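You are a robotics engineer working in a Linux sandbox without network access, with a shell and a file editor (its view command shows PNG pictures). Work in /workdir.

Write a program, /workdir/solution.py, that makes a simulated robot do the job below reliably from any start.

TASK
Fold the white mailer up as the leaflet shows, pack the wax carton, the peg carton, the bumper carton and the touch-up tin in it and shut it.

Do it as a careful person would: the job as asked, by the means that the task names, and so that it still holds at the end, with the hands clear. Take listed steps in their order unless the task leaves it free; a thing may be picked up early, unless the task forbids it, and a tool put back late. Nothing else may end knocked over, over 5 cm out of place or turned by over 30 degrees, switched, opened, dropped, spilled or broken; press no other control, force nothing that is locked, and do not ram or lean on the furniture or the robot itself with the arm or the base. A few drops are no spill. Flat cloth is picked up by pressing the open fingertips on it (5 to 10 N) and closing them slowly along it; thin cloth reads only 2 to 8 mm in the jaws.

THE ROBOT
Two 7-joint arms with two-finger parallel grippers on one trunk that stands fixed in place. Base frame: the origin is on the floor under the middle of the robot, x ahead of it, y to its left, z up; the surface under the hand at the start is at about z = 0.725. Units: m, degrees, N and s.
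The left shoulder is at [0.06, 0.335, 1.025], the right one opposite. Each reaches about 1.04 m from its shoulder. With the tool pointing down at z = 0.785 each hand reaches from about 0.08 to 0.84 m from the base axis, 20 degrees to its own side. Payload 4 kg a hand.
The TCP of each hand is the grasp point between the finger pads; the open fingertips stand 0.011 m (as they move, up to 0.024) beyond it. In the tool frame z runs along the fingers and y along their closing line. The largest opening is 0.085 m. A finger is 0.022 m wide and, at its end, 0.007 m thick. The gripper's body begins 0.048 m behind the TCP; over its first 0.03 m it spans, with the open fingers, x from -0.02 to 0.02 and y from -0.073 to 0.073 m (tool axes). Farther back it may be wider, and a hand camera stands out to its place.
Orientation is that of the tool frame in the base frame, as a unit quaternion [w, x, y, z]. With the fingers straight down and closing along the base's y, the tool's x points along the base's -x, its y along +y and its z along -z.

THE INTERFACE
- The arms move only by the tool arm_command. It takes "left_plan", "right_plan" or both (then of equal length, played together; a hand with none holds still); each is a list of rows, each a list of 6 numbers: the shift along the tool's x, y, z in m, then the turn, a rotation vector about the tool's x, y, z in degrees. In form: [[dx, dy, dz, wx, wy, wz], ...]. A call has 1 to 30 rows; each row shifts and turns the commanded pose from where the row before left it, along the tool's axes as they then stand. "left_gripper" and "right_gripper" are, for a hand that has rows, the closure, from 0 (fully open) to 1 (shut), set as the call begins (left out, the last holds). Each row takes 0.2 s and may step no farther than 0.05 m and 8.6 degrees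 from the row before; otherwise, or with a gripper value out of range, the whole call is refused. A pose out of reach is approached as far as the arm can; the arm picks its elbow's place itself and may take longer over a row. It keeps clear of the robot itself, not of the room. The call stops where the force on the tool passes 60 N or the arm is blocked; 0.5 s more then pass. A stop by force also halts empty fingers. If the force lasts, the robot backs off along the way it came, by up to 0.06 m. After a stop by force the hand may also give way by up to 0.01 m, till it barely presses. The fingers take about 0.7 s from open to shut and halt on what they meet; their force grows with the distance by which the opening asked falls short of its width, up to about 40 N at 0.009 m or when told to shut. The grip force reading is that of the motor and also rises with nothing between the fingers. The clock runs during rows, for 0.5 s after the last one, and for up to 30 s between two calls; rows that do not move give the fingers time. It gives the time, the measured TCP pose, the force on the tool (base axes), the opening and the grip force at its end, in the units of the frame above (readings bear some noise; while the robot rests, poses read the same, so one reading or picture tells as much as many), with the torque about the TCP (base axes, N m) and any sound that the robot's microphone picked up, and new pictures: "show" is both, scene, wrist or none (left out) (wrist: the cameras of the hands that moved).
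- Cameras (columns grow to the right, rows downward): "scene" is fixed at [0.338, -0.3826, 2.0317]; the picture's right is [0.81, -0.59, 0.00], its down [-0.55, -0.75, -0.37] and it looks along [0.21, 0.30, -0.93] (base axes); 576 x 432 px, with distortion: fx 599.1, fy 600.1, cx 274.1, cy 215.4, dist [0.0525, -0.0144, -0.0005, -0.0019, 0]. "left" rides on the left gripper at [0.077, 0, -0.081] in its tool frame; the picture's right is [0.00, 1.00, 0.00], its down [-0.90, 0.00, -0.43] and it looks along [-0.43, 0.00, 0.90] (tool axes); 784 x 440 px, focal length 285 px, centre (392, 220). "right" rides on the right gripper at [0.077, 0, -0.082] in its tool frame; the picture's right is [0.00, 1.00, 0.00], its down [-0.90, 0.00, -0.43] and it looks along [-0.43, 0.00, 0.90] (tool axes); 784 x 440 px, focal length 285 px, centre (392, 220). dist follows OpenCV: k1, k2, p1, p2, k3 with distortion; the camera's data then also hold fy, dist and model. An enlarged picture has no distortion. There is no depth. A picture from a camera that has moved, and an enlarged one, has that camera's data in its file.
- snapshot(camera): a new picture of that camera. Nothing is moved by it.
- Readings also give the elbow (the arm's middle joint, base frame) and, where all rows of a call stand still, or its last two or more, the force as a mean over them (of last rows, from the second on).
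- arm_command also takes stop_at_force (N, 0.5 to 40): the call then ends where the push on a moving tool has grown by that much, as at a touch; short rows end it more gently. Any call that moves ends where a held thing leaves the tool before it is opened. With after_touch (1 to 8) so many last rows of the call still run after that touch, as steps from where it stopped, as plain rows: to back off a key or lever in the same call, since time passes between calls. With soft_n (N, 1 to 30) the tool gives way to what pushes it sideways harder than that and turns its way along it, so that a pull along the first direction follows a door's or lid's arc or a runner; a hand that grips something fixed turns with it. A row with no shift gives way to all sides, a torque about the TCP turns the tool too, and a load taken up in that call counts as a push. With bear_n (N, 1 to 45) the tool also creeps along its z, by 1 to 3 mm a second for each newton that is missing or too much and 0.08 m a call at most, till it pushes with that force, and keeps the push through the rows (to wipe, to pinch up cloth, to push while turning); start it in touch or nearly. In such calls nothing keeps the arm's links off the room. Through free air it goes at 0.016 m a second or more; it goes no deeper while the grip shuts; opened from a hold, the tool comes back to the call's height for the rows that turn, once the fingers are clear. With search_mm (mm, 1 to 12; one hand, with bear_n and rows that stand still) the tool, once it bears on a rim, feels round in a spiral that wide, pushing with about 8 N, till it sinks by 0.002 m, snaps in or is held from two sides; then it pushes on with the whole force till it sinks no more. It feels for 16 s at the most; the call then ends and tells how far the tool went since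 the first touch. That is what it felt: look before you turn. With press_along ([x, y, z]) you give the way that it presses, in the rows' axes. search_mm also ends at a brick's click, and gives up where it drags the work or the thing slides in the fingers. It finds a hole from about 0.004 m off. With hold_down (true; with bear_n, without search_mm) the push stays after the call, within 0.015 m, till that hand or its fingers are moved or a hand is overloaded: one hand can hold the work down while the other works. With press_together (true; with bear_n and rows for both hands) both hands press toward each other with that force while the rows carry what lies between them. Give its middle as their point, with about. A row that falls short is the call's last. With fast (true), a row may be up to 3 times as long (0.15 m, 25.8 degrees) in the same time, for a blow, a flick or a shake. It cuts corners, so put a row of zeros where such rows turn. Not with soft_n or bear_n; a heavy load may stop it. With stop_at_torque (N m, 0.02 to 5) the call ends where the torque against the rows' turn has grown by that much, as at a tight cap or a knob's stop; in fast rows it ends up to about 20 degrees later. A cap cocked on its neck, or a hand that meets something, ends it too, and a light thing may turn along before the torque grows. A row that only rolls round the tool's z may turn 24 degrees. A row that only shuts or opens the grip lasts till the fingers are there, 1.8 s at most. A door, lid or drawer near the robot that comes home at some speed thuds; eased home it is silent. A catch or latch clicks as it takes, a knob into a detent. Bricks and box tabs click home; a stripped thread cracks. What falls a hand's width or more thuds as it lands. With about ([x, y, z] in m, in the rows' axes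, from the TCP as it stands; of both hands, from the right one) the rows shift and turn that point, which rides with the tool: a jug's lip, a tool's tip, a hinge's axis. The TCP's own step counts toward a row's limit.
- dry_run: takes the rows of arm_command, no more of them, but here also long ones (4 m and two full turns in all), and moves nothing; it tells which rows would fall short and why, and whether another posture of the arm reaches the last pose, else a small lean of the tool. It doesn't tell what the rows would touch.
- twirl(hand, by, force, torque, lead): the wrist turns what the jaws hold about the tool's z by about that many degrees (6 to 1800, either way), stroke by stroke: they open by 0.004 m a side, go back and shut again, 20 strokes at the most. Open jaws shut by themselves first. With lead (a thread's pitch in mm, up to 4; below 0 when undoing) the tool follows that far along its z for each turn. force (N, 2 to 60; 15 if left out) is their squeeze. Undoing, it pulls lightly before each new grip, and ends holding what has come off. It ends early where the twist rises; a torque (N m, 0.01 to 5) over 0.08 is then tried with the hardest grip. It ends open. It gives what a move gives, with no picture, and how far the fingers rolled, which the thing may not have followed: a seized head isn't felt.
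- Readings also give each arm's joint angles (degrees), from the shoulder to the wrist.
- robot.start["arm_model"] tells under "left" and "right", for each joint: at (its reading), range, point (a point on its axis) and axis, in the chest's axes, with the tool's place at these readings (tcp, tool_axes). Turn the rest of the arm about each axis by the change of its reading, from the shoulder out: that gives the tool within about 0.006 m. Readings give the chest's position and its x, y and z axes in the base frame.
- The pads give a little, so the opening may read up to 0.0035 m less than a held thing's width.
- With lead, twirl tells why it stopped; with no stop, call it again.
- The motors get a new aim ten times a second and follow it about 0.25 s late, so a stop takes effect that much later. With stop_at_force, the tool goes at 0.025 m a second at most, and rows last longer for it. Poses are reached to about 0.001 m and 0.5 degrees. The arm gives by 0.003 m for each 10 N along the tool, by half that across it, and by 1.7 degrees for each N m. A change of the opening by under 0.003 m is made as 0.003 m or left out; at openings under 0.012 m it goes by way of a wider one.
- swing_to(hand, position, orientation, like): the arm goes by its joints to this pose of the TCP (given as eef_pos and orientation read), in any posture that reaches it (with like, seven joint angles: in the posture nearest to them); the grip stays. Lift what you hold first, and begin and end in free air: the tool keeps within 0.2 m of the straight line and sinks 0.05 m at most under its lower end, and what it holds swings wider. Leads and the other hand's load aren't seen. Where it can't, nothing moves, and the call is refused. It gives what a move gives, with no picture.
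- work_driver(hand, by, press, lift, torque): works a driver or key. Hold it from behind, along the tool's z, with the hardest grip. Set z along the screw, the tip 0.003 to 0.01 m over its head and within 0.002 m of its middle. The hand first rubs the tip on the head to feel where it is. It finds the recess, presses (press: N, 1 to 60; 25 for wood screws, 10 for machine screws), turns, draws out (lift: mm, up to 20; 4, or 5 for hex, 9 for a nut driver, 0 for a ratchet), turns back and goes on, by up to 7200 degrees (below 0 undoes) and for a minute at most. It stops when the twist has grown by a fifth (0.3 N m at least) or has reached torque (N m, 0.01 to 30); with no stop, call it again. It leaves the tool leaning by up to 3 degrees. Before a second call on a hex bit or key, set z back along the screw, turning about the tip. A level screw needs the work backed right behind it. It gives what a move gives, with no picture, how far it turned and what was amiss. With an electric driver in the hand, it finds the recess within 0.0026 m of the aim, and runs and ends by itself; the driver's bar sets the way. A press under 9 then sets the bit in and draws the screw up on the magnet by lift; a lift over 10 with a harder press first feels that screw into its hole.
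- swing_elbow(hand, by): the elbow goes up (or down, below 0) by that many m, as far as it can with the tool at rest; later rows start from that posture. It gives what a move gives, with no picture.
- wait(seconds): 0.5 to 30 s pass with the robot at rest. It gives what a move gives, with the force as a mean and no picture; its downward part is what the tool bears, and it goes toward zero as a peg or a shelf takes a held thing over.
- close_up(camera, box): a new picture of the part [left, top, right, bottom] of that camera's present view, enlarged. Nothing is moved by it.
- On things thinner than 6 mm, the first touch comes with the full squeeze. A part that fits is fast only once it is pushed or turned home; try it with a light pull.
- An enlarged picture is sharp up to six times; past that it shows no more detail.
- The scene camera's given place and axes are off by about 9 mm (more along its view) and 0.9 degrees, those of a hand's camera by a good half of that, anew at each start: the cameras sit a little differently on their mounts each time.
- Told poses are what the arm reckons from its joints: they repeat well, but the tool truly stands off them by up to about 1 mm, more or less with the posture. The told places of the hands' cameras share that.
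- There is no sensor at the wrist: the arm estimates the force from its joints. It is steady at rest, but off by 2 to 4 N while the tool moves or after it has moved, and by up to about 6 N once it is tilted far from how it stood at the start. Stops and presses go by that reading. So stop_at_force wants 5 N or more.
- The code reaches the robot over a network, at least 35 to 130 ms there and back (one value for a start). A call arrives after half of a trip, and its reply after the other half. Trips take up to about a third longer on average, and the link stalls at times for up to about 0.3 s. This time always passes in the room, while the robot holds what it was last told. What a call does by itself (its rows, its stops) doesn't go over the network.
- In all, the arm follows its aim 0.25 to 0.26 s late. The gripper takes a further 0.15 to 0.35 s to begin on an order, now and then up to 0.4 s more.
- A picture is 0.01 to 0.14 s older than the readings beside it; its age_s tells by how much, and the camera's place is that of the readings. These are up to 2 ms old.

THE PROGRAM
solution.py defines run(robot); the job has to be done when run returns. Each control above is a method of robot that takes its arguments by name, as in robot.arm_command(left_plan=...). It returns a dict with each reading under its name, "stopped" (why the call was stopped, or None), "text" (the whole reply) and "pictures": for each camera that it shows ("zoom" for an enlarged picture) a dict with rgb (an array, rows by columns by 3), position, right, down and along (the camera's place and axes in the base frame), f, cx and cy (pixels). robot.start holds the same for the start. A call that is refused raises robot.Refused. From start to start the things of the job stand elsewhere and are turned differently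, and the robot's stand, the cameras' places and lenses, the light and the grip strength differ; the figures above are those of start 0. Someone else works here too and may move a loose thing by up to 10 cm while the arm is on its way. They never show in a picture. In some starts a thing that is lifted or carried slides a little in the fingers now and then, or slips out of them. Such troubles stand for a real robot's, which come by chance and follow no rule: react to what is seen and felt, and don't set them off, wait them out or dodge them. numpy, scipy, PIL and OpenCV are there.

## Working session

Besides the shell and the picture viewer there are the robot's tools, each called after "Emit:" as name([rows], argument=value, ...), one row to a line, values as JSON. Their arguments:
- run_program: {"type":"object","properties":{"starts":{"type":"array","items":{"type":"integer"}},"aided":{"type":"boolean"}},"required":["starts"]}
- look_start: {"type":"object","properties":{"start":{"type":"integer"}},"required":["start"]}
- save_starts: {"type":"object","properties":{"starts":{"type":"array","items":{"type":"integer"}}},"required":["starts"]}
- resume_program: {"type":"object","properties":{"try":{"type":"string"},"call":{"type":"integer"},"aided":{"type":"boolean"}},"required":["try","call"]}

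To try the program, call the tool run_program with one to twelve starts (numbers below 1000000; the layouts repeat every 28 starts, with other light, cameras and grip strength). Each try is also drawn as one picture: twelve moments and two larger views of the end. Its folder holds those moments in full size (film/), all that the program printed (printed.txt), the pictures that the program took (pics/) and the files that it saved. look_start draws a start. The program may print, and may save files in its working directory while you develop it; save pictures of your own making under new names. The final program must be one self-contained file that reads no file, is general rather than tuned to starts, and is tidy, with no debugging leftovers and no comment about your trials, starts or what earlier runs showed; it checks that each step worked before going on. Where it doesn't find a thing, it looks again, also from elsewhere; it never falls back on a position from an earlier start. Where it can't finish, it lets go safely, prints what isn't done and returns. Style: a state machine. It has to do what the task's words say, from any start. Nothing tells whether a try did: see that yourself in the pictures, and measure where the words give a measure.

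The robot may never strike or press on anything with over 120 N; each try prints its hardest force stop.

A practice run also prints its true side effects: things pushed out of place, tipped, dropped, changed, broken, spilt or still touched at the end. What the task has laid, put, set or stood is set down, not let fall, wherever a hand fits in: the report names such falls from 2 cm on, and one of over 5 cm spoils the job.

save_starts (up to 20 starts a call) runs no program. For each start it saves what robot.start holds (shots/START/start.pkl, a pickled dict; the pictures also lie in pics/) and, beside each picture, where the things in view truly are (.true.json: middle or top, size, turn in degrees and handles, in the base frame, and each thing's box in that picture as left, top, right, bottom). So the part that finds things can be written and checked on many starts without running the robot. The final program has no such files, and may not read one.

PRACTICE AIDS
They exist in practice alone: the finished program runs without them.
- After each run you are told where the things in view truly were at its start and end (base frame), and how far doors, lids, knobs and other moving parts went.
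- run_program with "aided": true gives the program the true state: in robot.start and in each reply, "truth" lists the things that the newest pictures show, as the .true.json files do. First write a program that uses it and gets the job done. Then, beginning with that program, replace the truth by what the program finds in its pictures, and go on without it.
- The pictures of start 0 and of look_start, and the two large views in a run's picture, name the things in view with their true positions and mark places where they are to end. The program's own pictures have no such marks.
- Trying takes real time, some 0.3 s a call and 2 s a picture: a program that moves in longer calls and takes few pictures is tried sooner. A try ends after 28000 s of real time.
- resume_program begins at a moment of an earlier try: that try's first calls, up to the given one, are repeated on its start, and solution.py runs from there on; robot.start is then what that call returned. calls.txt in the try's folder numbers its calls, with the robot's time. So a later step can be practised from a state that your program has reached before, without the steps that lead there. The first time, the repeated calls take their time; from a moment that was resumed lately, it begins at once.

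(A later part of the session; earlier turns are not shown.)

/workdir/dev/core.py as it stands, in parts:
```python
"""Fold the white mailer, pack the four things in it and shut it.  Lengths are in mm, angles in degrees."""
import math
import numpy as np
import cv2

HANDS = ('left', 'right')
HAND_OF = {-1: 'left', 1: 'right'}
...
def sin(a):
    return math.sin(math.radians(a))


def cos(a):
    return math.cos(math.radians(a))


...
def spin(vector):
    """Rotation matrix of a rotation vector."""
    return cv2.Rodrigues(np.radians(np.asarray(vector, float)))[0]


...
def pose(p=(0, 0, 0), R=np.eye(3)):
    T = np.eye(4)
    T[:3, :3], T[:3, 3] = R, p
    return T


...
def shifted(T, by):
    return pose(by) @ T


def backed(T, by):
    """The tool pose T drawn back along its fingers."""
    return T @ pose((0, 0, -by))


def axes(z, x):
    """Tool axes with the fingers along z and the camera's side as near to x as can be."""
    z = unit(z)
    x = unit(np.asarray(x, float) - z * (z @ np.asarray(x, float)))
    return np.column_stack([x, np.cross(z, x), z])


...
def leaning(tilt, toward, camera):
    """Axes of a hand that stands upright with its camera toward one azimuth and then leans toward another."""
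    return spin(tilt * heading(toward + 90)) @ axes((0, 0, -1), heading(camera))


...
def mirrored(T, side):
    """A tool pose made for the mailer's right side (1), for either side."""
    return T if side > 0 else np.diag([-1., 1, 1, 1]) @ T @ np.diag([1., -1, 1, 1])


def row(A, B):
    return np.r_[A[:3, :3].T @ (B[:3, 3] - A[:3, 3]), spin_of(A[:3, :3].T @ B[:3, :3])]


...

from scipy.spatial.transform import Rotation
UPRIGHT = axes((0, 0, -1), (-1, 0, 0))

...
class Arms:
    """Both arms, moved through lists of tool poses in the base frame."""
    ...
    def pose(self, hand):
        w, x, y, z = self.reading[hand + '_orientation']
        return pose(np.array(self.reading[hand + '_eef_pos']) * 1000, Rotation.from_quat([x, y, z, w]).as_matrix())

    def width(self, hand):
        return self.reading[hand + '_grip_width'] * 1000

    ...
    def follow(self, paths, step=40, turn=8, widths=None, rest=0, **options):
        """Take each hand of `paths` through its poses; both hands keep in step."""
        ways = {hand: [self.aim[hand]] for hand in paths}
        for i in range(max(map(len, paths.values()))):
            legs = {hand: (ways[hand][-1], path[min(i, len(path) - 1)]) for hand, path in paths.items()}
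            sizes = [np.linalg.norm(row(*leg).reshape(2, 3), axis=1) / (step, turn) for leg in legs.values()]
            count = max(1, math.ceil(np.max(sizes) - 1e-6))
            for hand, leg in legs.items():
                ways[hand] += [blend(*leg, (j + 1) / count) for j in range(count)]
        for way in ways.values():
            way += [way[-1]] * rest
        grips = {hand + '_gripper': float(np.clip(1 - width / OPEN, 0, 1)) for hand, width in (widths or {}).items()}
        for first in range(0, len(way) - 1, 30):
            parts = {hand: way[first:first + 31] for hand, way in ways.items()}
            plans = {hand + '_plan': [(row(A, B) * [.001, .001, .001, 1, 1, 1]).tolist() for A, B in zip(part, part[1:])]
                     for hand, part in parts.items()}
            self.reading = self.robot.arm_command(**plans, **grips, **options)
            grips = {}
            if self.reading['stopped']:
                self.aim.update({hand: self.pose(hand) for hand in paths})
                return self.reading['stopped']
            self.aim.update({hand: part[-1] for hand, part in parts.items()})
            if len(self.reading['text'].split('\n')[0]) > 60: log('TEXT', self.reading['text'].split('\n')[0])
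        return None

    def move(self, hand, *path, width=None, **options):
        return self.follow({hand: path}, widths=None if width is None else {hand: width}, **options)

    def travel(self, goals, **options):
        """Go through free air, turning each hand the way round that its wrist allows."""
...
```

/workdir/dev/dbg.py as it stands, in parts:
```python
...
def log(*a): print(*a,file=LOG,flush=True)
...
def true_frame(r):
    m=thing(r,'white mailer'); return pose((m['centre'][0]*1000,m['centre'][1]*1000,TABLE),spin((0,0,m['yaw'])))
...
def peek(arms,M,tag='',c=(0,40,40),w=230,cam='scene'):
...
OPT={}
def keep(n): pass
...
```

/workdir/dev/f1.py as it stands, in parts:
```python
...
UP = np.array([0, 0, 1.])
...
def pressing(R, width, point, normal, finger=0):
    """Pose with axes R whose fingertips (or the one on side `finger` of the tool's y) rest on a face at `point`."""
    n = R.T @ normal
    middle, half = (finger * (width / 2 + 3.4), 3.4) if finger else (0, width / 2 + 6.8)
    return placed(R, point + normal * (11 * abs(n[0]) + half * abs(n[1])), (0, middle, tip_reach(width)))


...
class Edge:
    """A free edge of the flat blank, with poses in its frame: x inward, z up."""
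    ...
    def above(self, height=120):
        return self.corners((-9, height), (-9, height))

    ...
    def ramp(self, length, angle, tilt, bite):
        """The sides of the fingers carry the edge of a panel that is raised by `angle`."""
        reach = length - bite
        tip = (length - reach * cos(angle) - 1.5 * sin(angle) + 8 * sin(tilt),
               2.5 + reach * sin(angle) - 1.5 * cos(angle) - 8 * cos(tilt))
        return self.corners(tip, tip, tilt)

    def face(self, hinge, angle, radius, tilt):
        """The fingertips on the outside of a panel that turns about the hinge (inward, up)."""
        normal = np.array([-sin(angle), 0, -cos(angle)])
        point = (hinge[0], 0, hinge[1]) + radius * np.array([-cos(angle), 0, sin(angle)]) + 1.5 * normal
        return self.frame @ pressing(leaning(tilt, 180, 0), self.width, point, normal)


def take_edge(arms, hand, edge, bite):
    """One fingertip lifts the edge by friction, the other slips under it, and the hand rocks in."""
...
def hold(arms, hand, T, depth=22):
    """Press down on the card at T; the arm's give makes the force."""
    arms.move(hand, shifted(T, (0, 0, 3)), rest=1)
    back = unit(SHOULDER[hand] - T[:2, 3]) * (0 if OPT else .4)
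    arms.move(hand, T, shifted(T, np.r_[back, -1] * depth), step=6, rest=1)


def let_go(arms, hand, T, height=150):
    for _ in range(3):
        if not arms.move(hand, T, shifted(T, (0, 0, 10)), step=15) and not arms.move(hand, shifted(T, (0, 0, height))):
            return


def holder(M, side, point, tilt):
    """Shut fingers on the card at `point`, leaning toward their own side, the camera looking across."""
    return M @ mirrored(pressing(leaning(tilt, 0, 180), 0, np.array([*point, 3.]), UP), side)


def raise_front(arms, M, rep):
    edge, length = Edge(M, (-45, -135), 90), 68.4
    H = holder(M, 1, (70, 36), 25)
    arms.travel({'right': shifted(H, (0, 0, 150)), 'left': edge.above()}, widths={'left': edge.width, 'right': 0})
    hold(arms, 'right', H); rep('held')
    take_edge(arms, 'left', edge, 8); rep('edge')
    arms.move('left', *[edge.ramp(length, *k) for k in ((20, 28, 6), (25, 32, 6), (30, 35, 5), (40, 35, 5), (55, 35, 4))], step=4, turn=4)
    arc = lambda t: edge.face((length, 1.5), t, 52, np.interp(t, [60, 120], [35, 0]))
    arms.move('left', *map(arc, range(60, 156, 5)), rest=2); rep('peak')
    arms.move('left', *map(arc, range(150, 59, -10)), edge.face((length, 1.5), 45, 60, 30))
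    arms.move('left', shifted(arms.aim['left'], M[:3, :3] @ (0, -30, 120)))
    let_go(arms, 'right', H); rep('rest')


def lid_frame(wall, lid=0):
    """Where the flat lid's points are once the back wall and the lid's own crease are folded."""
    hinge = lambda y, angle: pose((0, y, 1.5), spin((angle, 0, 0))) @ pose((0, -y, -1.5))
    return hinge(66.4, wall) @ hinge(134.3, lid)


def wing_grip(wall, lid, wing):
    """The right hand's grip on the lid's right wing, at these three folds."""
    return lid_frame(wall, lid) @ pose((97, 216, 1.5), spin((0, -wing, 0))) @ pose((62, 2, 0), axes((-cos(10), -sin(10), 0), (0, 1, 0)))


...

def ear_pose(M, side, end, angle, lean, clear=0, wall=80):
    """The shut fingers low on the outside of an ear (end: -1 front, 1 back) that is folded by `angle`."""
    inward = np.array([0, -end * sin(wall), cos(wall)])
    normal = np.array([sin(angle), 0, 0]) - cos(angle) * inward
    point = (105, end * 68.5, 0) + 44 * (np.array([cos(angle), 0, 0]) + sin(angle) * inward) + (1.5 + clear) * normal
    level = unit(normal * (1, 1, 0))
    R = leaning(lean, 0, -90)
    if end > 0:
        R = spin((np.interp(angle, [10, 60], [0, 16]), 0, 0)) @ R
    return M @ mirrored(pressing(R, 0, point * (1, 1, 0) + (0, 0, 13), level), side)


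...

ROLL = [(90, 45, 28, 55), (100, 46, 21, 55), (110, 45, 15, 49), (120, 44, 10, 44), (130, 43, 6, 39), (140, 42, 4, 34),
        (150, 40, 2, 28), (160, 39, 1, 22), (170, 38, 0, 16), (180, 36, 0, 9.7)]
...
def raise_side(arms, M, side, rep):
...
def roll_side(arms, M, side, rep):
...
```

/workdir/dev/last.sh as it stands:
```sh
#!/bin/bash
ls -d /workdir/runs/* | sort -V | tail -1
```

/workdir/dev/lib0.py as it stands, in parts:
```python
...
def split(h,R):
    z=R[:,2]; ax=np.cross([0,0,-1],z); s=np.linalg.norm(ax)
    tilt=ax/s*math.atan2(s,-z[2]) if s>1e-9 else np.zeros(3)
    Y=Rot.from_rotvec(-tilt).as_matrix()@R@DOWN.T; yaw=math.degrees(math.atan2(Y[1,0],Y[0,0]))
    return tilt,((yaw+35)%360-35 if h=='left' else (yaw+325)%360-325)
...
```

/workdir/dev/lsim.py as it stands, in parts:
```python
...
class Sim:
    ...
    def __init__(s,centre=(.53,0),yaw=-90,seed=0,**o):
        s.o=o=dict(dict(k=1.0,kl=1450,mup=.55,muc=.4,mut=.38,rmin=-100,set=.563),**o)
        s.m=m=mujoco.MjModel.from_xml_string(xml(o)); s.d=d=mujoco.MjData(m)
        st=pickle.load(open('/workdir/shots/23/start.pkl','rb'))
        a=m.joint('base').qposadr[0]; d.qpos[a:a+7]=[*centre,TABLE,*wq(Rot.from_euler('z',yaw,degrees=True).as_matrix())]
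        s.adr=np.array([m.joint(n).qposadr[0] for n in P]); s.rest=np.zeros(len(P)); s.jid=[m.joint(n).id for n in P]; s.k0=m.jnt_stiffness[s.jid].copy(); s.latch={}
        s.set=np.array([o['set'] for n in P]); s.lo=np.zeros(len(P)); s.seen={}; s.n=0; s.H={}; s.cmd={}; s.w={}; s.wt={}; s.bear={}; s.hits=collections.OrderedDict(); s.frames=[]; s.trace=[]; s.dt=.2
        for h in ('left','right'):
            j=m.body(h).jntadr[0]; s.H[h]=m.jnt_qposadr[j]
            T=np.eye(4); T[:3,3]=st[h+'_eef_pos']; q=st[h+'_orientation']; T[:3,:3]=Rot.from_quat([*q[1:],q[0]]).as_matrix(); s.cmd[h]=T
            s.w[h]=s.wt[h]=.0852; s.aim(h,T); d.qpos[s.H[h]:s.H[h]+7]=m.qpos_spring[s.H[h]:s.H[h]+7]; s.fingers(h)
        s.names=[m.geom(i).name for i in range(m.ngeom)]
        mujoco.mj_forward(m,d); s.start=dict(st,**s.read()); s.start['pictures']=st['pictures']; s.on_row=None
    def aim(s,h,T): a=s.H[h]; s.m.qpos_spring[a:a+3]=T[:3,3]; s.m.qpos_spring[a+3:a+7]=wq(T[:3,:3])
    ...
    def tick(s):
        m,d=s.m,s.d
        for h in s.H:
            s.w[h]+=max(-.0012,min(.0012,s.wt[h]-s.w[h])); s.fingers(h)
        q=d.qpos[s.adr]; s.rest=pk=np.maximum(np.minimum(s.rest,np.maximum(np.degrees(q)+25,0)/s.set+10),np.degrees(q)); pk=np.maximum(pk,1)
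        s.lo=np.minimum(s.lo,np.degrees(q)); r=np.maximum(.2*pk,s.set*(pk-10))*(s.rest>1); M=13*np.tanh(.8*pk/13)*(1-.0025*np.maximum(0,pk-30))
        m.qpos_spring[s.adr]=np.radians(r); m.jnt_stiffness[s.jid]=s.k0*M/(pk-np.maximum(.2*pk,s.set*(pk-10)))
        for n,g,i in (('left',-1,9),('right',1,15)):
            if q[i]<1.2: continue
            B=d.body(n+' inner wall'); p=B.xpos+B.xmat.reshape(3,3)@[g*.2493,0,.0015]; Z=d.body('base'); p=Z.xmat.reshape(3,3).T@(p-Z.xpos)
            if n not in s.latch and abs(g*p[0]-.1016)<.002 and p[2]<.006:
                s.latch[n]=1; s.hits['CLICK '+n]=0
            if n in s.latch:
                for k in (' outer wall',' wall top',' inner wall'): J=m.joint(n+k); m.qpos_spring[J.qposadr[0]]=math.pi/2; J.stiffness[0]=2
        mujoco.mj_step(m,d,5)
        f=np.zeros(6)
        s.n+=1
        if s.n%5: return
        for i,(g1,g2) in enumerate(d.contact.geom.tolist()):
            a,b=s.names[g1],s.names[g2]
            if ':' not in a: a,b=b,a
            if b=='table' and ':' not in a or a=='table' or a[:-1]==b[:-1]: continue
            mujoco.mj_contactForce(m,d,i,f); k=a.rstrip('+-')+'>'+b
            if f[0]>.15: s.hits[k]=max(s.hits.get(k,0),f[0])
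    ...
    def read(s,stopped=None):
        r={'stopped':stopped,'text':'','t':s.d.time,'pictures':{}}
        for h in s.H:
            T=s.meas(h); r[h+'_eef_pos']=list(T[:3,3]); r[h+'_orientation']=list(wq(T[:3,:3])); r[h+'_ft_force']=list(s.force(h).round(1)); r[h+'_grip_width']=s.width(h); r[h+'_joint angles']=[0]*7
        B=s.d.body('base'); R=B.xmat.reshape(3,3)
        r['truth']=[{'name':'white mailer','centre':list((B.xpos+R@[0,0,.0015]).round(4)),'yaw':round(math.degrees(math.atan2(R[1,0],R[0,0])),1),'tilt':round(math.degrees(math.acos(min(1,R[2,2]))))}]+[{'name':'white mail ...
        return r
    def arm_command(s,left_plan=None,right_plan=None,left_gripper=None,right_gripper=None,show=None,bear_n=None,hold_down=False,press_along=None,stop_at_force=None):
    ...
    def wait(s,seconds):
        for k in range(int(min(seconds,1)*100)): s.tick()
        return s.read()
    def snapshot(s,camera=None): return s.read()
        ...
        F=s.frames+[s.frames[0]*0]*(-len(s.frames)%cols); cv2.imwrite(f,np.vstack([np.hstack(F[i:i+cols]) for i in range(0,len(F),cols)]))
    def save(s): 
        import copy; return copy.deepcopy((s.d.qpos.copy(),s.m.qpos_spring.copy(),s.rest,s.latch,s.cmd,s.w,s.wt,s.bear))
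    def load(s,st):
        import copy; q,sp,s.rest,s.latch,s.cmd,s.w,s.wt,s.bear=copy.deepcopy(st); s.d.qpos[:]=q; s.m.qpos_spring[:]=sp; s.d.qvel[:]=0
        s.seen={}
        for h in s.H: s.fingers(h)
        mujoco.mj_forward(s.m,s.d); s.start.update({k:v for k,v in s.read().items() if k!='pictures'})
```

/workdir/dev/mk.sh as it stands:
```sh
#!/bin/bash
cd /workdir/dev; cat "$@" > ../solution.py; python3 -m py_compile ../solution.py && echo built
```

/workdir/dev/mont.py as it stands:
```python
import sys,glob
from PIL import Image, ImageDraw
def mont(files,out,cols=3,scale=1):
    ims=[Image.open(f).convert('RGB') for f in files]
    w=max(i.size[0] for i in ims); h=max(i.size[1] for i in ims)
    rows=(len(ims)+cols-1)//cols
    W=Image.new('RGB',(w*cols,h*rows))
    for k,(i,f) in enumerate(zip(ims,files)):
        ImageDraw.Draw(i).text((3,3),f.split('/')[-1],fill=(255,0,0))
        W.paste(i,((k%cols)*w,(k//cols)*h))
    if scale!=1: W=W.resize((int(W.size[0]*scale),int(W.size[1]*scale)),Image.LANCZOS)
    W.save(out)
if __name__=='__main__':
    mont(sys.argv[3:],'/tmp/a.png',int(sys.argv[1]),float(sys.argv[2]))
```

View /tmp/a.png

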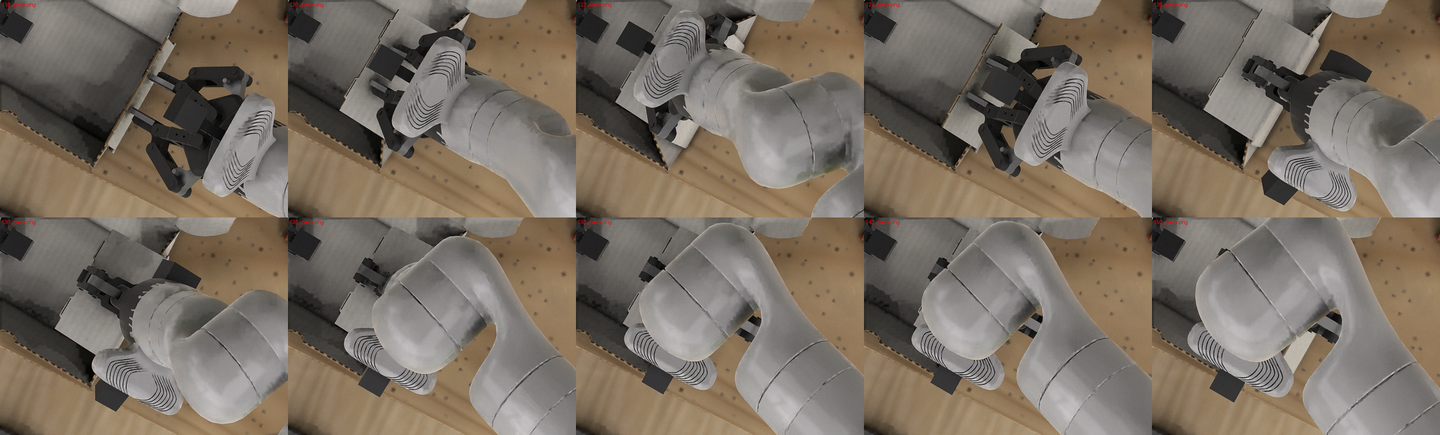

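```bash
cd /workdir; d=$(dev/last.sh); grep -o "Fl\[[^]]*\]" $d/log.txt | tr '\n' ' '; echo; cd dev; python3 - <<'E'
s=open('core.py').read()
a=s.index("        for first in range(0, len(way) - 1, 30):"); b=s.index("    def move(self")
s=s[:a]+'''        done = 0
        while done < len(way) - 1:
            parts = {hand: [self.aim[hand]] + way[done + 1:done + 31] for hand, way in ways.items()}
            plans = {hand + '_plan': [(row(A, B) * [.001, .001, .001, 1, 1, 1]).tolist() for A, B in zip(part, part[1:])]
                     for hand, part in parts.items()}
            self.reading = self.robot.arm_command(**plans, **grips, **options)
            grips, stopped = {}, self.reading['stopped']
            if not stopped:
                self.aim.update({hand: part[-1] for hand, part in parts.items()})
                done += 30
                continue
            self.aim.update({hand: self.pose(hand) for hand in paths})
            log('STOP', stopped[:80])
            if 'left the tool' not in stopped:
                return stopped
            rows = int(re.search(r'row (\\d+)', stopped).group(1))
            rest = {hand: way[min(done + rows, len(way) - 1):] for hand, way in ways.items()}
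            return self.follow(rest, step + 1, min(turn + .4, 8.55), **options)
        return None

'''+s[b:]
s=s.replace("import math\n","import math\nimport re\n").replace("from scipy.spatial.transform import Rotation\n","").replace("import cv2\n","import cv2\nfrom scipy.spatial.transform import Rotation\n")
s=s.replace("self.follow(rest, step + 1,","self.follow(rest, min(step + 1, 49),")
open('core.py','w').write(s)

s=open('f1.py').read()
a=s.index('def raise_front'); b=s.index('def lid_frame')
s=s[:a]+'''def raise_front(arms, M, rep):
    edge, length = Edge(M, (-45, -135), 90), 68.4
    H = M @ pressing(spin((6, 0, 0)) @ leaning(22, 0, -90), 0, np.array([65, 22, 3.]), UP)
    arms.travel({'right': shifted(H, (0, 0, 110)), 'left': edge.above()}, widths={'left': edge.width, 'right': 0})
    hold(arms, 'right', H); rep('held')
    take_edge(arms, 'left', edge, 8); rep('edge')
    arms.move('left', *[edge.ramp(length, *k) for k in ((20, 28, 6), (25, 32, 6), (30, 35, 5), (40, 35, 5), (55, 35, 4))], step=4, turn=4)
    arc = lambda t: edge.face((length, 1.5), t, 55, np.interp(t, [60, 120], [35, 20]))
    arms.move('left', *map(arc, range(60, 156, 5)), rest=1); rep('155')
    for t in (170, 180, 190):
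        arms.move('left', arc(t - 5), arc(t), rest=1); rep(f'{t}')
    arms.move('left', *map(arc, range(170, 69, -10)), edge.face((length, 1.5), 55, 60, 30))
    arms.move('left', shifted(arms.aim['left'], M[:3, :3] @ (0, -30, 120)))
    let_go(arms, 'right', H, 110); rep('rest')


'''+s[b:]
a=s.index('def wing_grip'); b=s.index('def ear_pose')
s=s[:a]+'''def wing_grip(wall, lid, wing, push=0):
    """The right hand's grip on the lid's right wing at these three folds, pushed toward the lid's hinge."""
    return lid_frame(wall, lid) @ pose((97, 216 - push, 1.5), spin((0, -wing, 0))) @ pose((62, 2, 0), axes((-cos(10), -sin(10), 0), (0, 1, 0)))


def raise_back(arms, M, rep):
    edge, length = Edge(M, (156.6, 215), 180, 26), 59.6
    H = holder(M, -1, (55, 190), 30)
    arms.travel({'left': shifted(H, (0, 0, 150)), 'right': edge.above()}, widths={'left': 0, 'right': edge.width})
    hold(arms, 'left', H, 26)
    take_edge(arms, 'right', edge, 5); rep('edge')
    arms.move('right', *[edge.ramp(length, *k) for k in ((20, 28, 6), (25, 32, 6), (30, 35, 5), (40, 35, 5), (55, 35, 4))], step=4, turn=4)
    arms.move('right', *[edge.face((length, 1.5), t, r, 30) for t, r in ((60, 46), (70, 46), (80, 46), (92, 46), (92, 46), (70, 46), (45, 50), (45, 100))]); rep('wing')
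    let_go(arms, 'left', H, 60)
    H = M @ pressing(leaning(25, -100, -90), 0, np.array([-50, -38, 3.]), UP)
    at = lambda *k: M @ wing_grip(*k)
    arms.travel({'left': shifted(H, (0, 0, 60)), 'right': backed(at(0, 0, 52), 60)}, widths={'right': 50})
    hold(arms, 'left', H)
    arms.move('right', at(0, 0, 52), step=15)
    arms.move('right', at(0, 0, 52), width=0, rest=3); rep(f'shut {arms.width("right"):.1f}')
    keys = np.array([(0, 0, 52, 0), (10, 0, 52, 0), (60, -4, 28, 0), (80, -10, 18, 4), (100, -20, 10, 8), (120, -32, 5, 10), (140, -48, 5, 12), (160, -65, 5, 16), (176, -78, 5, 20)])
    crank = lambda t: at(t, *[np.interp(t, keys[:, 0], keys[:, i]) for i in (1, 2, 3)])
    arms.move('right', *map(crank, range(5, 81, 5)), step=20); rep('80')
    for t in (100, 120, 140, 160, 176):
        arms.move('right', *map(crank, (t - 12, t - 8, t - 4, t)), step=20, rest=1); rep(f'{t}')
    arms.move('right', *[at(*k) for k in np.linspace((176, -78, 5, 10), (100, -40, 10, 0), 12)], rest=1); rep('100')
    arms.move('right', *[at(*k) for k in np.linspace((100, -40, 10, 0), (98, 0, 10, 0), 7)], rest=1); rep('straight')
    arms.move('right', at(92, -10, 15), at(88, -18, 20))
    arms.move('right', at(88, -18, 20), width=60, rest=3)
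    arms.move('right', backed(at(88, -18, 20), 70)); rep('rest')
    let_go(arms, 'left', H, 110)


'''+s[b:]
s=s.replace('''    for _ in range(3):
        if not arms.move(hand, T, shifted(T, (0, 0, 10)), step=15) and not arms.move(hand, shifted(T, (0, 0, height))):
            return
''','''    arms.move(hand, T, shifted(T, (0, 0, 10)), shifted(T, (0, 0, height)), step=25)
''')
open('f1.py','w').write(s)
E
cat > x1.py <<'E'
def run(robot):
    arms = Arms(robot); M = true_frame(robot.snapshot(camera='scene'))
    rep = lambda t: peek(arms, M, t, c=(20, 30, 60), w=170)
    raise_back(arms, M, rep); keep('back')
    M = true_frame(rep('M'))
    raise_front(arms, M, rep); keep('front')
E
python3 lrun.py "draw=dict(az=-20,el=15,c=(60,30,90),span=520,size=(270,220)),cols=6,centre=(.53,0)" core.py dbg.py f1.py x1.py | cut -c1-330; ./mk.sh core.py dbg.py f1.py x1.py
```

```text
Fl[-1, 4, 39] Fl[2, 3, 35] Fl[1, 4, 35] Fl[1, 3, 35] Fl[2, 3, 35] Fl[2, 4, 34] 
edge | 530 0 0 -89.9   | l:pad>lid=17 r:pad>RLW=7
wing | 530 0 0 -89.9  RLW=45 | l:pad>lid=17 r:pad>RLW=4
shut 2.4 | 530 0 0 -90.0  RLW=52 | l:pad>lid=14 r:pad>RLW=36
80 | 530 2 0 -89.7  BW=74 L=-2 RLW=19 | r:pad>RLW=60
100 | 530 2 0 -89.7  BW=95 L=-13 RLW=11 | r:pad>RLW=59
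120 | 529 3 0 -89.9  BW=113 L=-24 RLW=6 | r:pad>RLW=57
140 | 529 3 0 -89.9  BW=132 L=-38 | r:pad>RLW=46
160 | 529 3 0 -89.9  BW=146 L=-44 LBE=-6 RBE=-6 | r:pad>RLW=46 LOW>LBE=11 ROW>RBE=11 LBE>base=53 RBE>base=53
176 | 529 3 0 -89.8  BW=151 L=-40 LBE=-13 RBE=-13 | LBE>base=125 RBE>base=125 r:pad>RLW=47 LOW>LBE=12 ROW>RBE=12 l:box>lid=4
100 | 526 3 4 -91.0 3 FW=3 BW=79 L=-21 LBE=0 RBE=0 RLW=11 | LBE>base=113 RBE>base=113 r:pad>RLW=52 LOW>LBE=11 ROW>RBE=11
straight | 529 5 2 -89.5 2 BW=95 L=1 | r:pad>RLW=62
rest | 530 5 0 -89.1  BW=74 L=0(-12) RLW=29 | r:pad>RLW=46
M | 530 5 0 -89.1  BW=74 RLW=29 |
held | 530 5 0 -89.1   |
edge | 533 5 0 -90.2  FW=12 | l:pad>FW=7
155 | 534 5 0 -90.6  FW=145 LFE=-7 RFE=-7 | l:pad>FW=11 LOW>LFE=12 ROW>RFE=12 LFE>base=58 RFE>base=58
170 | 534 5 0 -90.7  FW=152 LFE=-14 RFE=-14 | LFE>base=115 RFE>base=115 l:pad>FW=10 LOW>LFE=15 ROW>RFE=14
180 | 534 5 0 -90.7  FW=142(137) LFE=-4 RFE=-4 | LFE>base=114 RFE>base=114 l:pad>FW=10 LOW>LFE=14 ROW>RFE=14 l:back>FW=2
190 | 534 5 0 -90.7  FW=145 LFE=-7 RFE=-7 | LFE>base=48 RFE>base=48 l:pad>FW=3 l:back>FW=6 LOW>LFE=11 ROW>RFE=11
rest | 534 5 0 -90.8  FW=80 LFE=0 RFE=-0 | LFE>base=40 RFE>base=40 l:pad>FW=3 l:back>FW=5 LOW>LFE=10 ROW>RFE=10
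sim 76 real 15
built
```

```bash
cd /workdir/dev; python3 - <<'E'
s=open('core.py').read()
s=s.replace('''            self.aim.update({hand: self.pose(hand) for hand in paths})
            log('STOP', stopped[:80])
''','''            idle = {hand: [T] for hand, T in self.aim.items() if hand not in paths}
            self.aim = {hand: self.pose(hand) for hand in HANDS}
            log('STOP', stopped[:80])
            if idle:
                self.follow(idle, step=12)
''')
open('core.py','w').write(s)
E
./mk.sh core.py dbg.py f1.py x1.py
```

```text
built
```

Emit:
run_program(starts=[15], aided=true)

```text
start 15: the program ran to its end; ended at 104 s after 66 calls; force stops 0; side effects: none; picture: runs/025_start15/film.png
truly, at the start (base frame, m): white mailer middle [0.515, -0.077, 0.726], turned -93.0 degrees; wax carton middle [0.817, 0.167, 0.733], turned 60.0 degrees; white mailer inside top [0.519, -0.077, 0.728], turned -93.0 degrees; peg carton middle [0.668, 0.251, 0.735], turned 107.0 degrees; bumper carton middle [0.687, -0.329, 0.734], turned 91.0 degrees; touch-up tin middle [0.636, -0.461, 0.737], turned 106.0 degrees; white mailer right inner wall middle [0.502, -0.293, 0.726], turned to 0.0 degrees (shut 90.0, open 0.0); white mailer right wall top middle [0.505, -0.256, 0.726], turned to 0.0 degrees (shut 90.0, open 0.0); white mailer right outer wall middle [0.507, -0.219, 0.726], turned to 0.0 degrees (shut 90.0, open 0.0); white mailer right back ear middle [0.606, -0.217, 0.726], turned to 0.0 degrees (shut 90.0, open 0.0); white mailer right front ear middle [0.408, -0.205, 0.726], turned to 0.0 degrees (shut 90.0, open 0.0); white mailer right lid wing middle [0.708, -0.211, 0.726], turned to 0.0 degrees (shut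 90.0, open 0.0); white mailer left front ear middle [0.424, 0.064, 0.726], turned to -0.0 degrees (shut 90.0, open 0.0); white mailer left outer wall middle [0.524, 0.066, 0.726], turned to 0.0 degrees (shut 90.0, open 0.0); white mailer left wall top middle [0.526, 0.103, 0.726], turned to 0.0 degrees (shut 90.0, open 0.0); white mailer left inner wall middle [0.528, 0.14, 0.726], turned to 0.0 degrees (shut 90.0, open 0.0)
truly, at the end (base frame, m): white mailer middle [0.515, -0.076, 0.726], turned -94.0 degrees; wax carton middle [0.817, 0.167, 0.733], turned 60.0 degrees; white mailer inside top [0.519, -0.076, 0.728], turned -94.0 degrees; peg carton middle [0.668, 0.251, 0.735], turned 107.0 degrees; bumper carton middle [0.687, -0.329, 0.734], turned 91.0 degrees; touch-up tin middle [0.636, -0.461, 0.737], turned 106.0 degrees; white mailer right lid wing middle [0.595, -0.203, 0.859], turned to 23.4 degrees (shut 90.0, open 0.0); white mailer lid middle [0.613, -0.084, 0.854], turned to -16.8 degrees (shut 90.0, open 0.0); white mailer back wall middle [0.585, -0.081, 0.761], turned to 84.3 degrees (shut 90.0, open 0.0); white mailer right back ear middle [0.595, -0.21, 0.757], turned to -40.9 degrees (shut 90.0, open 0.0); white mailer front wall middle [0.45, -0.071, 0.76], turned to 91.0 degrees (shut 90.0, open 0.0); white mailer right outer wall middle [0.505, -0.218, 0.727], turned to 0.0 degrees (shut 90.0, open 0.0); white mailer right front ear middle [0.42, -0.197, 0.76], turned to -40.9 degrees (shut 90.0, open 0.0); white mailer tuck flap middle [0.65, -0.086, 0.942], turned to -0.0 degrees (shut 90.0, open 0.0); white mailer right wall top middle [0.502, -0.256, 0.727], turned to -0.0 degrees (shut 90.0, open 0.0); white mailer left front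 ear middle [0.44, 0.058, 0.76], turned to -40.9 degrees (shut 90.0, open 0.0)
truly, parts that move: white mailer right inner wall turns from 90 (shut) to 0 (open) degrees: 0 at the start, 0 to 0 on the way, -0 at the end; white mailer right wall top turns from 90 (shut) to 0 (open) degrees: 0 at the start, 0 to 0 on the way, -0 at the end; white mailer right outer wall turns from 90 (shut) to 0 (open) degrees: 0 at the start, 0 to 0.6 on the way, 0 at the end; white mailer right back ear turns from 90 (shut) to 0 (open) degrees: 0 at the start, -78.8 to 0 on the way, -40.9 at the end; white mailer right front ear turns from 90 (shut) to 0 (open) degrees: 0 at the start, -78.9 to 0 on the way, -40.9 at the end; white mailer right lid wing turns from 90 (shut) to 0 (open) degrees: 0 at the start, 0 to 56 on the way, 23.4 at the end; white mailer left front ear turns from 90 (shut) to 0 (open) degrees: -0 at the start, -78.8 to 0.1 on the way, -40.9 at the end; white mailer left outer wall turns from 90 (shut) to 0 (open) degrees: 0 at the start, 0 to 0.7 on the way, 0.1 at the end
```

```bash
cd /workdir; d=$(dev/last.sh); cut -c1-200 $d/log.txt; python3 dev/mont.py 5 0.5 $(ls $d/pics/*zoom.png | sed -n '5p;7,10p;12p;16,17p;19,20p')
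```

```text
edge | 515 -77 1 -93 0 RLW=13  | lag r[-5, 0, 0] Fl[2, -1, 26]
wing | 516 -77 1 -93 0 RLW=44  | lag Fl[2, 0, 26]
shut 3.0 | 515 -77 0 -93 0 RLW=52  | lag Fl[-1, 2, 34]
80 | 514 -77 0 -94 0 RLW=19 FW=1 BW=75 L=-3 lid=72 fw=1 bw=75  | lag r[-1, -2, -3] Fl[-1, 1, 35] Fr[1, 8, 3]
100 | 514 -77 0 -94 0 RLW=11 BW=93 L=-10 lid=83 bw=93  | lag r[-1, -2, -10] Fl[-1, 2, 35] Fr[1, 9, 17]
120 | 514 -77 0 -94 0 RLW=4 BW=120 L=-31 lid=89 bw=120  | lag r[-1, 2, -10] Fl[-1, 2, 35] Fr[2, 1, 20]
140 | 514 -77 0 -94 0 BW=142 RBE=-13 L=-49 LBE=-13 lid=93 bw=142  | lag r[0, 4, -11] Fl[-1, 2, 35] Fr[4, -3, 22]
160 | 514 -77 0 -94 0 L=-65 RBE=-78 BW=161 lid=96 bw=161  | lag r[0, 4, -14] Fl[-1, 2, 35] Fr[4, -4, 26]
176 | 514 -77 0 -94 0 RLW=5 L=-62 RBE=-79 BW=163 lid=102 bw=163  | lag Fl[-1, 2, 34] Fr[5, -4, 52]
100 | 514 -77 3 -93 2 RLW=11 FW=2 RBE=-41 BW=92 LBE=-41 L=-34 lid=61 fw=-0 bw=95  | lag Fl[-1, 1, 36]
straight | 515 -77 4 -93 3 RLW=10 BW=96 lid=98 bw=99  | lag Fl[-1, 1, 37]
rest | 514 -77 0 -93 0 FW=1 RLW=23 BW=85 fw=1 lid=68 bw=85  | lag Fl[-1, 3, 35]
M | 514 -77 0 -93 0 L=-17  | lag
held | 514 -77 0 -93 0   | lag Fr[1, 7, 35]
edge | 515 -76 0 -94 0 FW=12 fw=12  | lag l[1, 4, 2] Fr[1, 7, 35]
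155 | 515 -76 0 -94 0 FW=148 RFE=-29 LFE=-29 fw=148  | lag l[-1, 6, -5] Fl[-2, -9, 11] Fr[1, 8, 35]
170 | 515 -76 0 -94 0 FW=160 LFE=-74 RFE=-74 fw=160  | lag l[-1, 4, -6] Fl[-1, -9, 12] Fr[1, 8, 34]
180 | 515 -76 0 -94 0 FW=161 LFE=-78 RFE=-78 fw=161  | lag l[-1, 5, -12] Fl[-4, -13, 25] Fr[1, 8, 34]
190 | 515 -76 0 -94 0   | lag Fl[-7, -16, 37] Fr[0, 8, 34]
STOP stopped in row 4 (left hand): the held thing left the tool; the commanded pose i
rest | 515 -76 0 -94 0 FW=91 RFE=-41 LFE=-41 fw=91  | lag l[0, -2, 1]
```

View /tmp/a.png

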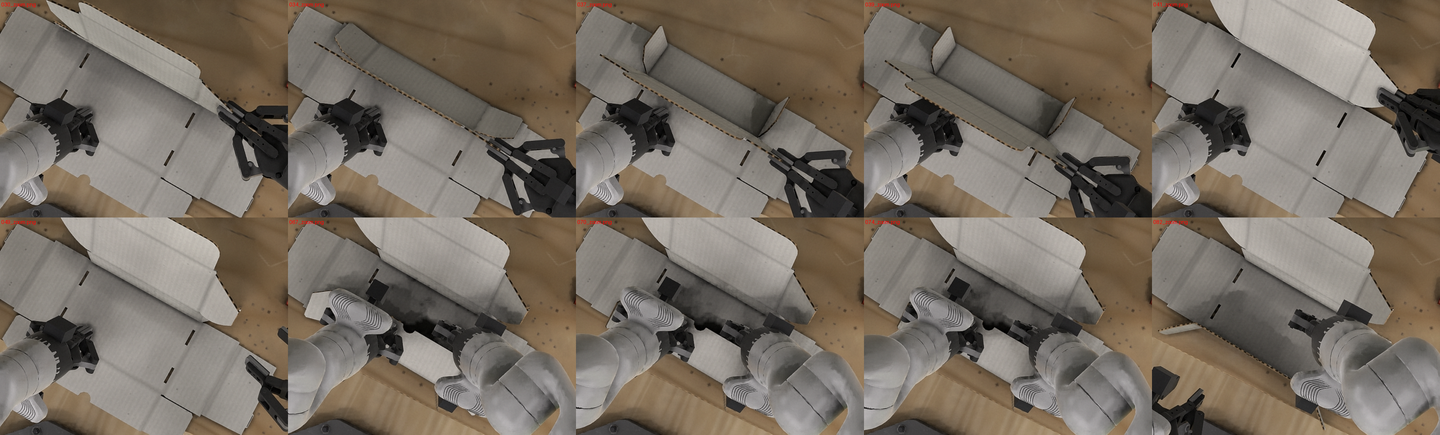

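```bash
cd /workdir/dev; python3 - <<'E'
s=open('lsim.py').read()
a=s.index("        q=d.qpos[s.adr]; s.rest=pk"); b=s.index("        for n,g,i in (('left',-1,9)")
s=s[:a]+'''        q=d.qpos[s.adr]; g=np.degrees(q); s.lo=np.minimum(s.lo,g); s.pk=pk=np.maximum(s.pk,np.abs(g))
        s.rest=np.clip(s.rest,np.where(g>10,.563*(g-10),np.maximum(g-14,np.minimum(0,g+10)*1.0-4*(g<-10))*0+np.minimum(0,g-10+0*g)*(g<10)),np.where(g<-10,.563*(g+10),np.maximum(g+12,0)))
        M=13*np.tanh(.8*pk/13)*(1-.0025*np.maximum(0,pk-30))
        m.qpos_spring[s.adr]=np.radians(s.rest); m.jnt_stiffness[s.jid]=s.k0*M/np.minimum(pk,.437*pk+5.63)
'''+s[b:]
s=s.replace("np.where(g>10,.563*(g-10),np.maximum(g-14,np.minimum(0,g+10)*1.0-4*(g<-10))*0+np.minimum(0,g-10+0*g)*(g<10))","np.where(g>10,.563*(g-10),g-10)")
s=s.replace("s.lo=np.zeros(len(P));","s.lo=np.zeros(len(P)); s.pk=np.ones(len(P));")
s=s.replace("s.m.qpos_spring.copy(),s.rest,","s.m.qpos_spring.copy(),(s.rest,s.pk),").replace("q,sp,s.rest,s.latch","q,sp,(s.rest,s.pk),s.latch")
s=s.replace("    def save(s): ","""    def put(s,**ang):
        for i,n in enumerate(P):
            k=''.join(w[0] for w in n.split()).upper()
            if k in ang: s.d.qpos[s.adr[i]]=math.radians(ang[k]); s.rest[i]=ang[k]; s.pk[i]=abs(ang[k])/.563+10
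        s.lo=np.degrees(s.d.qpos[s.adr]); s.wait(1); s.wait(1)
    def save(s): """)
open('lsim.py','w').write(s)

s=open('f1.py').read()
a=s.index('def ear_pose'); b=s.index('ROLL = [')
s=s[:a]+'''def ear_pose(M, side, end, angle):
    """The shut fingers low on the outside of an ear (end: -1 front, 1 back) that is folded by `angle`."""
    if angle < 0:
        point, normal = np.array([89 + 63 * cos(angle), end * (68.5 - 63 * sin(angle)), 13]), np.array([0., end, 0])
    else:
        normal = np.array([sin(angle), end * cos(angle), 0])
        point = np.array([105 + 47 * cos(angle), end * (67 - 47 * sin(angle)), 13]) + 1.5 * normal
    forward = np.interp(angle, [10, 60], [0, 16]) if end > 0 else 0
    R = spin((forward, 0, 0)) @ leaning(np.interp(angle, [0, 40, 90, 150], [52, 50, 32, 5]), 0, -90)
    return M @ mirrored(pressing(R, 0, point, normal), side)


def fold_ears(arms, M, side, rep):
    hand = HAND_OF[side]
    for end in (1, -1):
        at = lambda angle: ear_pose(M, side, end, angle)
        start = shifted(at(-50), M[:3, :3] @ (0, end * 16, 0))
        outside = shifted(start, M[:3, :3] @ (side * 70, 0, 30))
        arms.travel({hand: outside}, widths={hand: 0})
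        arms.move(hand, start, step=25); rep('start')
        arms.move(hand, *map(at, range(-50, 161, 10)), step=15, rest=1); rep('peak')
        arms.move(hand, *map(at, range(150, 59, -15)), shifted(at(60), M[:3, :3] @ (side * 90, -end * 20, 40))); rep('rest')


'''+s[b:]
s=s.replace('''    for t in (170, 180, 190):
        arms.move('left', arc(t - 5), arc(t), rest=1); rep(f'{t}')
    arms.move('left', *map(arc, range(170, 69, -10))''','''    arms.move('left', *map(arc, range(160, 176, 5)), rest=5); rep('peak')
    arms.move('left', *map(arc, range(160, 69, -10))''')
s=s.replace("(160, -65, 5, 16), (176, -78, 5, 20)])","(163, -67, 5, 17)])").replace("for t in (100, 120, 140, 160, 176):","for t in (100, 120, 140, 163):").replace("np.linspace((176, -78, 5, 10), (100, -40, 10, 0), 12)","np.linspace((160, -65, 5, 8), (100, -35, 10, 0), 10)").replace("np.linspace((100, -40, 10, 0), (98, 0, 10, 0), 7)","np.linspace((100, -35, 10, 0), (98, 0, 10, 0), 6)")
open('f1.py','w').write(s)
E
cat > x2.py <<'E'
def run(robot):
    if OPT: SIM.put(FW=90, BW=88, L=-17, RLW=23, LFE=-41, RFE=-41, LBE=-41, RBE=-41)
    arms = Arms(robot); M = true_frame(robot.snapshot(camera='scene'))
    for side in (1, -1):
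        rep = lambda t: peek(arms, M, t, c=(side * 110, 10, 50), w=130)
        hand = HAND_OF[-side]; H = holder(M, -side, (215, 0), 25)
        arms.travel({hand: shifted(H, (0, 0, 110))}, widths={hand: 0}); hold(arms, hand, H, 16)
        fold_ears(arms, M, side, rep)
        let_go(arms, hand, H, 110)
    M = true_frame(rep('M')); keep('ears')
    side = -1
    hand = HAND_OF[-side]; H = holder(M, -side, (60, -5), 20)
    arms.travel({hand: shifted(H, (0, 0, 110))}); hold(arms, hand, H)
    raise_side(arms, M, side, rep)
    roll_side(arms, M, side, rep)
    let_go(arms, hand, H)
E
python3 lrun.py "draw=dict(az=-105,el=20,c=(-90,10,70),span=420,size=(270,220)),cols=6,centre=(.53,0)" core.py dbg.py f1.py x2.py | cut -c1-300; ./mk.sh core.py dbg.py f1.py x2.py
```

```text
start | 530 0 0 -90.0   | l:pad>LIW=10
peak | 530 0 0 -90.1  RBE=159 | l:pad>LIW=10 r:pad>RBE=2 r:back>RBE=2 RBE>base=1 r:spring>RBE=2
rest | 530 0 0 -90.1  RBE=84 | r:pad>RBE=2 l:pad>LIW=10 r:spring>RBE=1 r:back>RBE=1
start | 530 0 0 -90.1   | l:pad>LIW=10
peak | 531 0 0 -89.9  FW=83 RFE=166 | l:pad>LIW=10 r:spring>RFE=2 r:pad>RFE=2 ROW>RFE=1 r:back>RFE=2 r:coupler>RFE=3 RFE>base=1
rest | 530 0 0 -89.9  FW=90 RFE=88 | r:spring>RFE=1 l:pad>LIW=10 r:coupler>RFE=1
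start | 530 0 0 -89.9   | l:pad>LIW=8 r:pad>RIW=10
peak | 530 0 0 -89.7  BW=78 LBE=158 | r:pad>RIW=10 l:pad>LBE=1 l:back>LBE=1 ROW>RBE=0 l:spring>LBE=1
rest | 530 0 0 -89.8  BW=80 LBE=84 | l:pad>LBE=1 r:pad>RIW=10 l:back>LBE=0
start | 530 0 0 -89.8   | r:pad>RIW=10
peak | 531 0 0 -90.0  FW=72 LFE=157 | r:pad>RIW=10 l:spring>LFE=2 l:pad>LFE=1 l:back>LFE=2 l:coupler>LFE=2 RFE>base=0
rest | 531 0 0 -89.9  FW=72(60) LFE=83 | l:spring>LFE=1 r:pad>RIW=10 l:pad>LFE=1 l:knuckle>LFE=0 l:coupler>LFE=2 l:back>LFE=1
M | 531 0 0 -89.9  FW=72 BW=81 L=-18 LFE=83 LBE=83 RFE=88 RBE=84 RLW=23 | r:pad>RIW=8
edge | 531 0 0 -90.0  LOW=3 LWT=3 LIW=3 | l:pad>LIW=5
90 | 531 -1 0 -90.0  LFE=87 LBE=88 LOW=82 LWT=8 LIW=7 | l:pad>LIW=3
150 | 531 -1 0 -90.0  LFE=99 LBE=97 LOW=91 LWT=37 LIW=21 | l:pad>LIW=2 LWT>LFE=0 LWT>LBE=0 LOW>LBE=1 LOW>BW=5 LIW>LFE=1
200 | 531 -1 0 -90.0  FW=78 LFE=94 LBE=93 LWT=40(28) LIW=71 | LIW>LFE=61 LOW>BW=20 LOW>LBE=3 l:pad>LIW=7 LOW>FW=6 LIW>LBE=6 LWT>LFE=2 LWT>LBE=0
rest | 531 -1 0 -90.0  FW=72 LFE=83 LBE=84 LOW=45 LWT=22 LIW=39 | LWT>LFE=2 LIW>LFE=8 LWT>LBE=0 l:pad>LIW=1 LOW>LFE=0
72 | 531 -1 0 -90.0  LFE=87 LBE=88 LOW=82 LWT=32 LIW=50 | l:pad>LIW=1 l:pad>LWT=5
100 | 531 -1 0 -90.0  FW=74 LFE=94 LOW=87 LWT=29 LIW=68 | l:pad>LWT=2 l:pad>LIW=3 LIW>LFE=26
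130 w48.4 | 531 -1 0 -89.9  FW=80 LFE=92 LBE=92 LOW=90 LWT=41(22) LIW=87 | LIW>LFE=61 l:pad>LWT=4 l:pad>LIW=7 LWT>LBE=2 LOW>LBE=1 LOW>BW=1 LWT>LFE=11 LIW>LBE=2
150 w43.7 | 531 -1 0 -89.9  FW=81 LFE=90 LBE=90 LIW=106 | LWT>LFE=20 LIW>LFE=20 LWT>LBE=10 LIW>LBE=11 l:pad>LWT=6 l:pad>LIW=3 LOW>LFE=1 LOW>LBE=1
170 w35.8 | 531 0 0 -89.9  FW=83 BW=84 LWT=48 LIW=119 | LWT>LFE=29 LIW>LFE=24 LWT>LBE=22 LIW>LBE=20 l:pad>LWT=9 l:pad>LIW=4 LOW>LBE=2 LOW>LFE=1 l:pad>LOW=1
180 w31.5 | 531 0 0 -89.9  LWT=56 LIW=122 | LWT>LFE=33 LIW>LFE=22 LOW>LBE=1 LWT>LBE=30 LIW>LBE=20 l:pad>LOW=2 l:pad>LWT=8 l:pad>LIW=4
shut w25.0  | 531 1 0 -89.9  LWT=59(40) | LWT>LFE=26 LIW>LFE=32 LWT>LBE=26 LIW>LBE=37 l:pad>LWT=39 l:pad>LIW=59 LOW>LFE=20 LOW>LBE=22 l:pad>LOW=32 LOW>FW=10 LOW>BW=16
open | 531 1 0 -89.9  LWT=45 LIW=116 | LOW>LFE=1 LWT>LFE=1 LIW>LFE=2 LOW>LBE=2 LWT>LBE=1 LIW>LBE=2 l:pad>LWT=5 l:pad>LIW=3 l:spring>LWT=1
out | 531 1 0 -89.9  FW=73 BW=82 LFE=83 LBE=84 LOW=45 LWT=28 LIW=73 | LOW>LFE=2 LIW>LFE=4 LOW>LBE=1 LIW>LBE=2 l:pad>LIW=2 l:pad>LOW=3
sim 100 real 13
built
```

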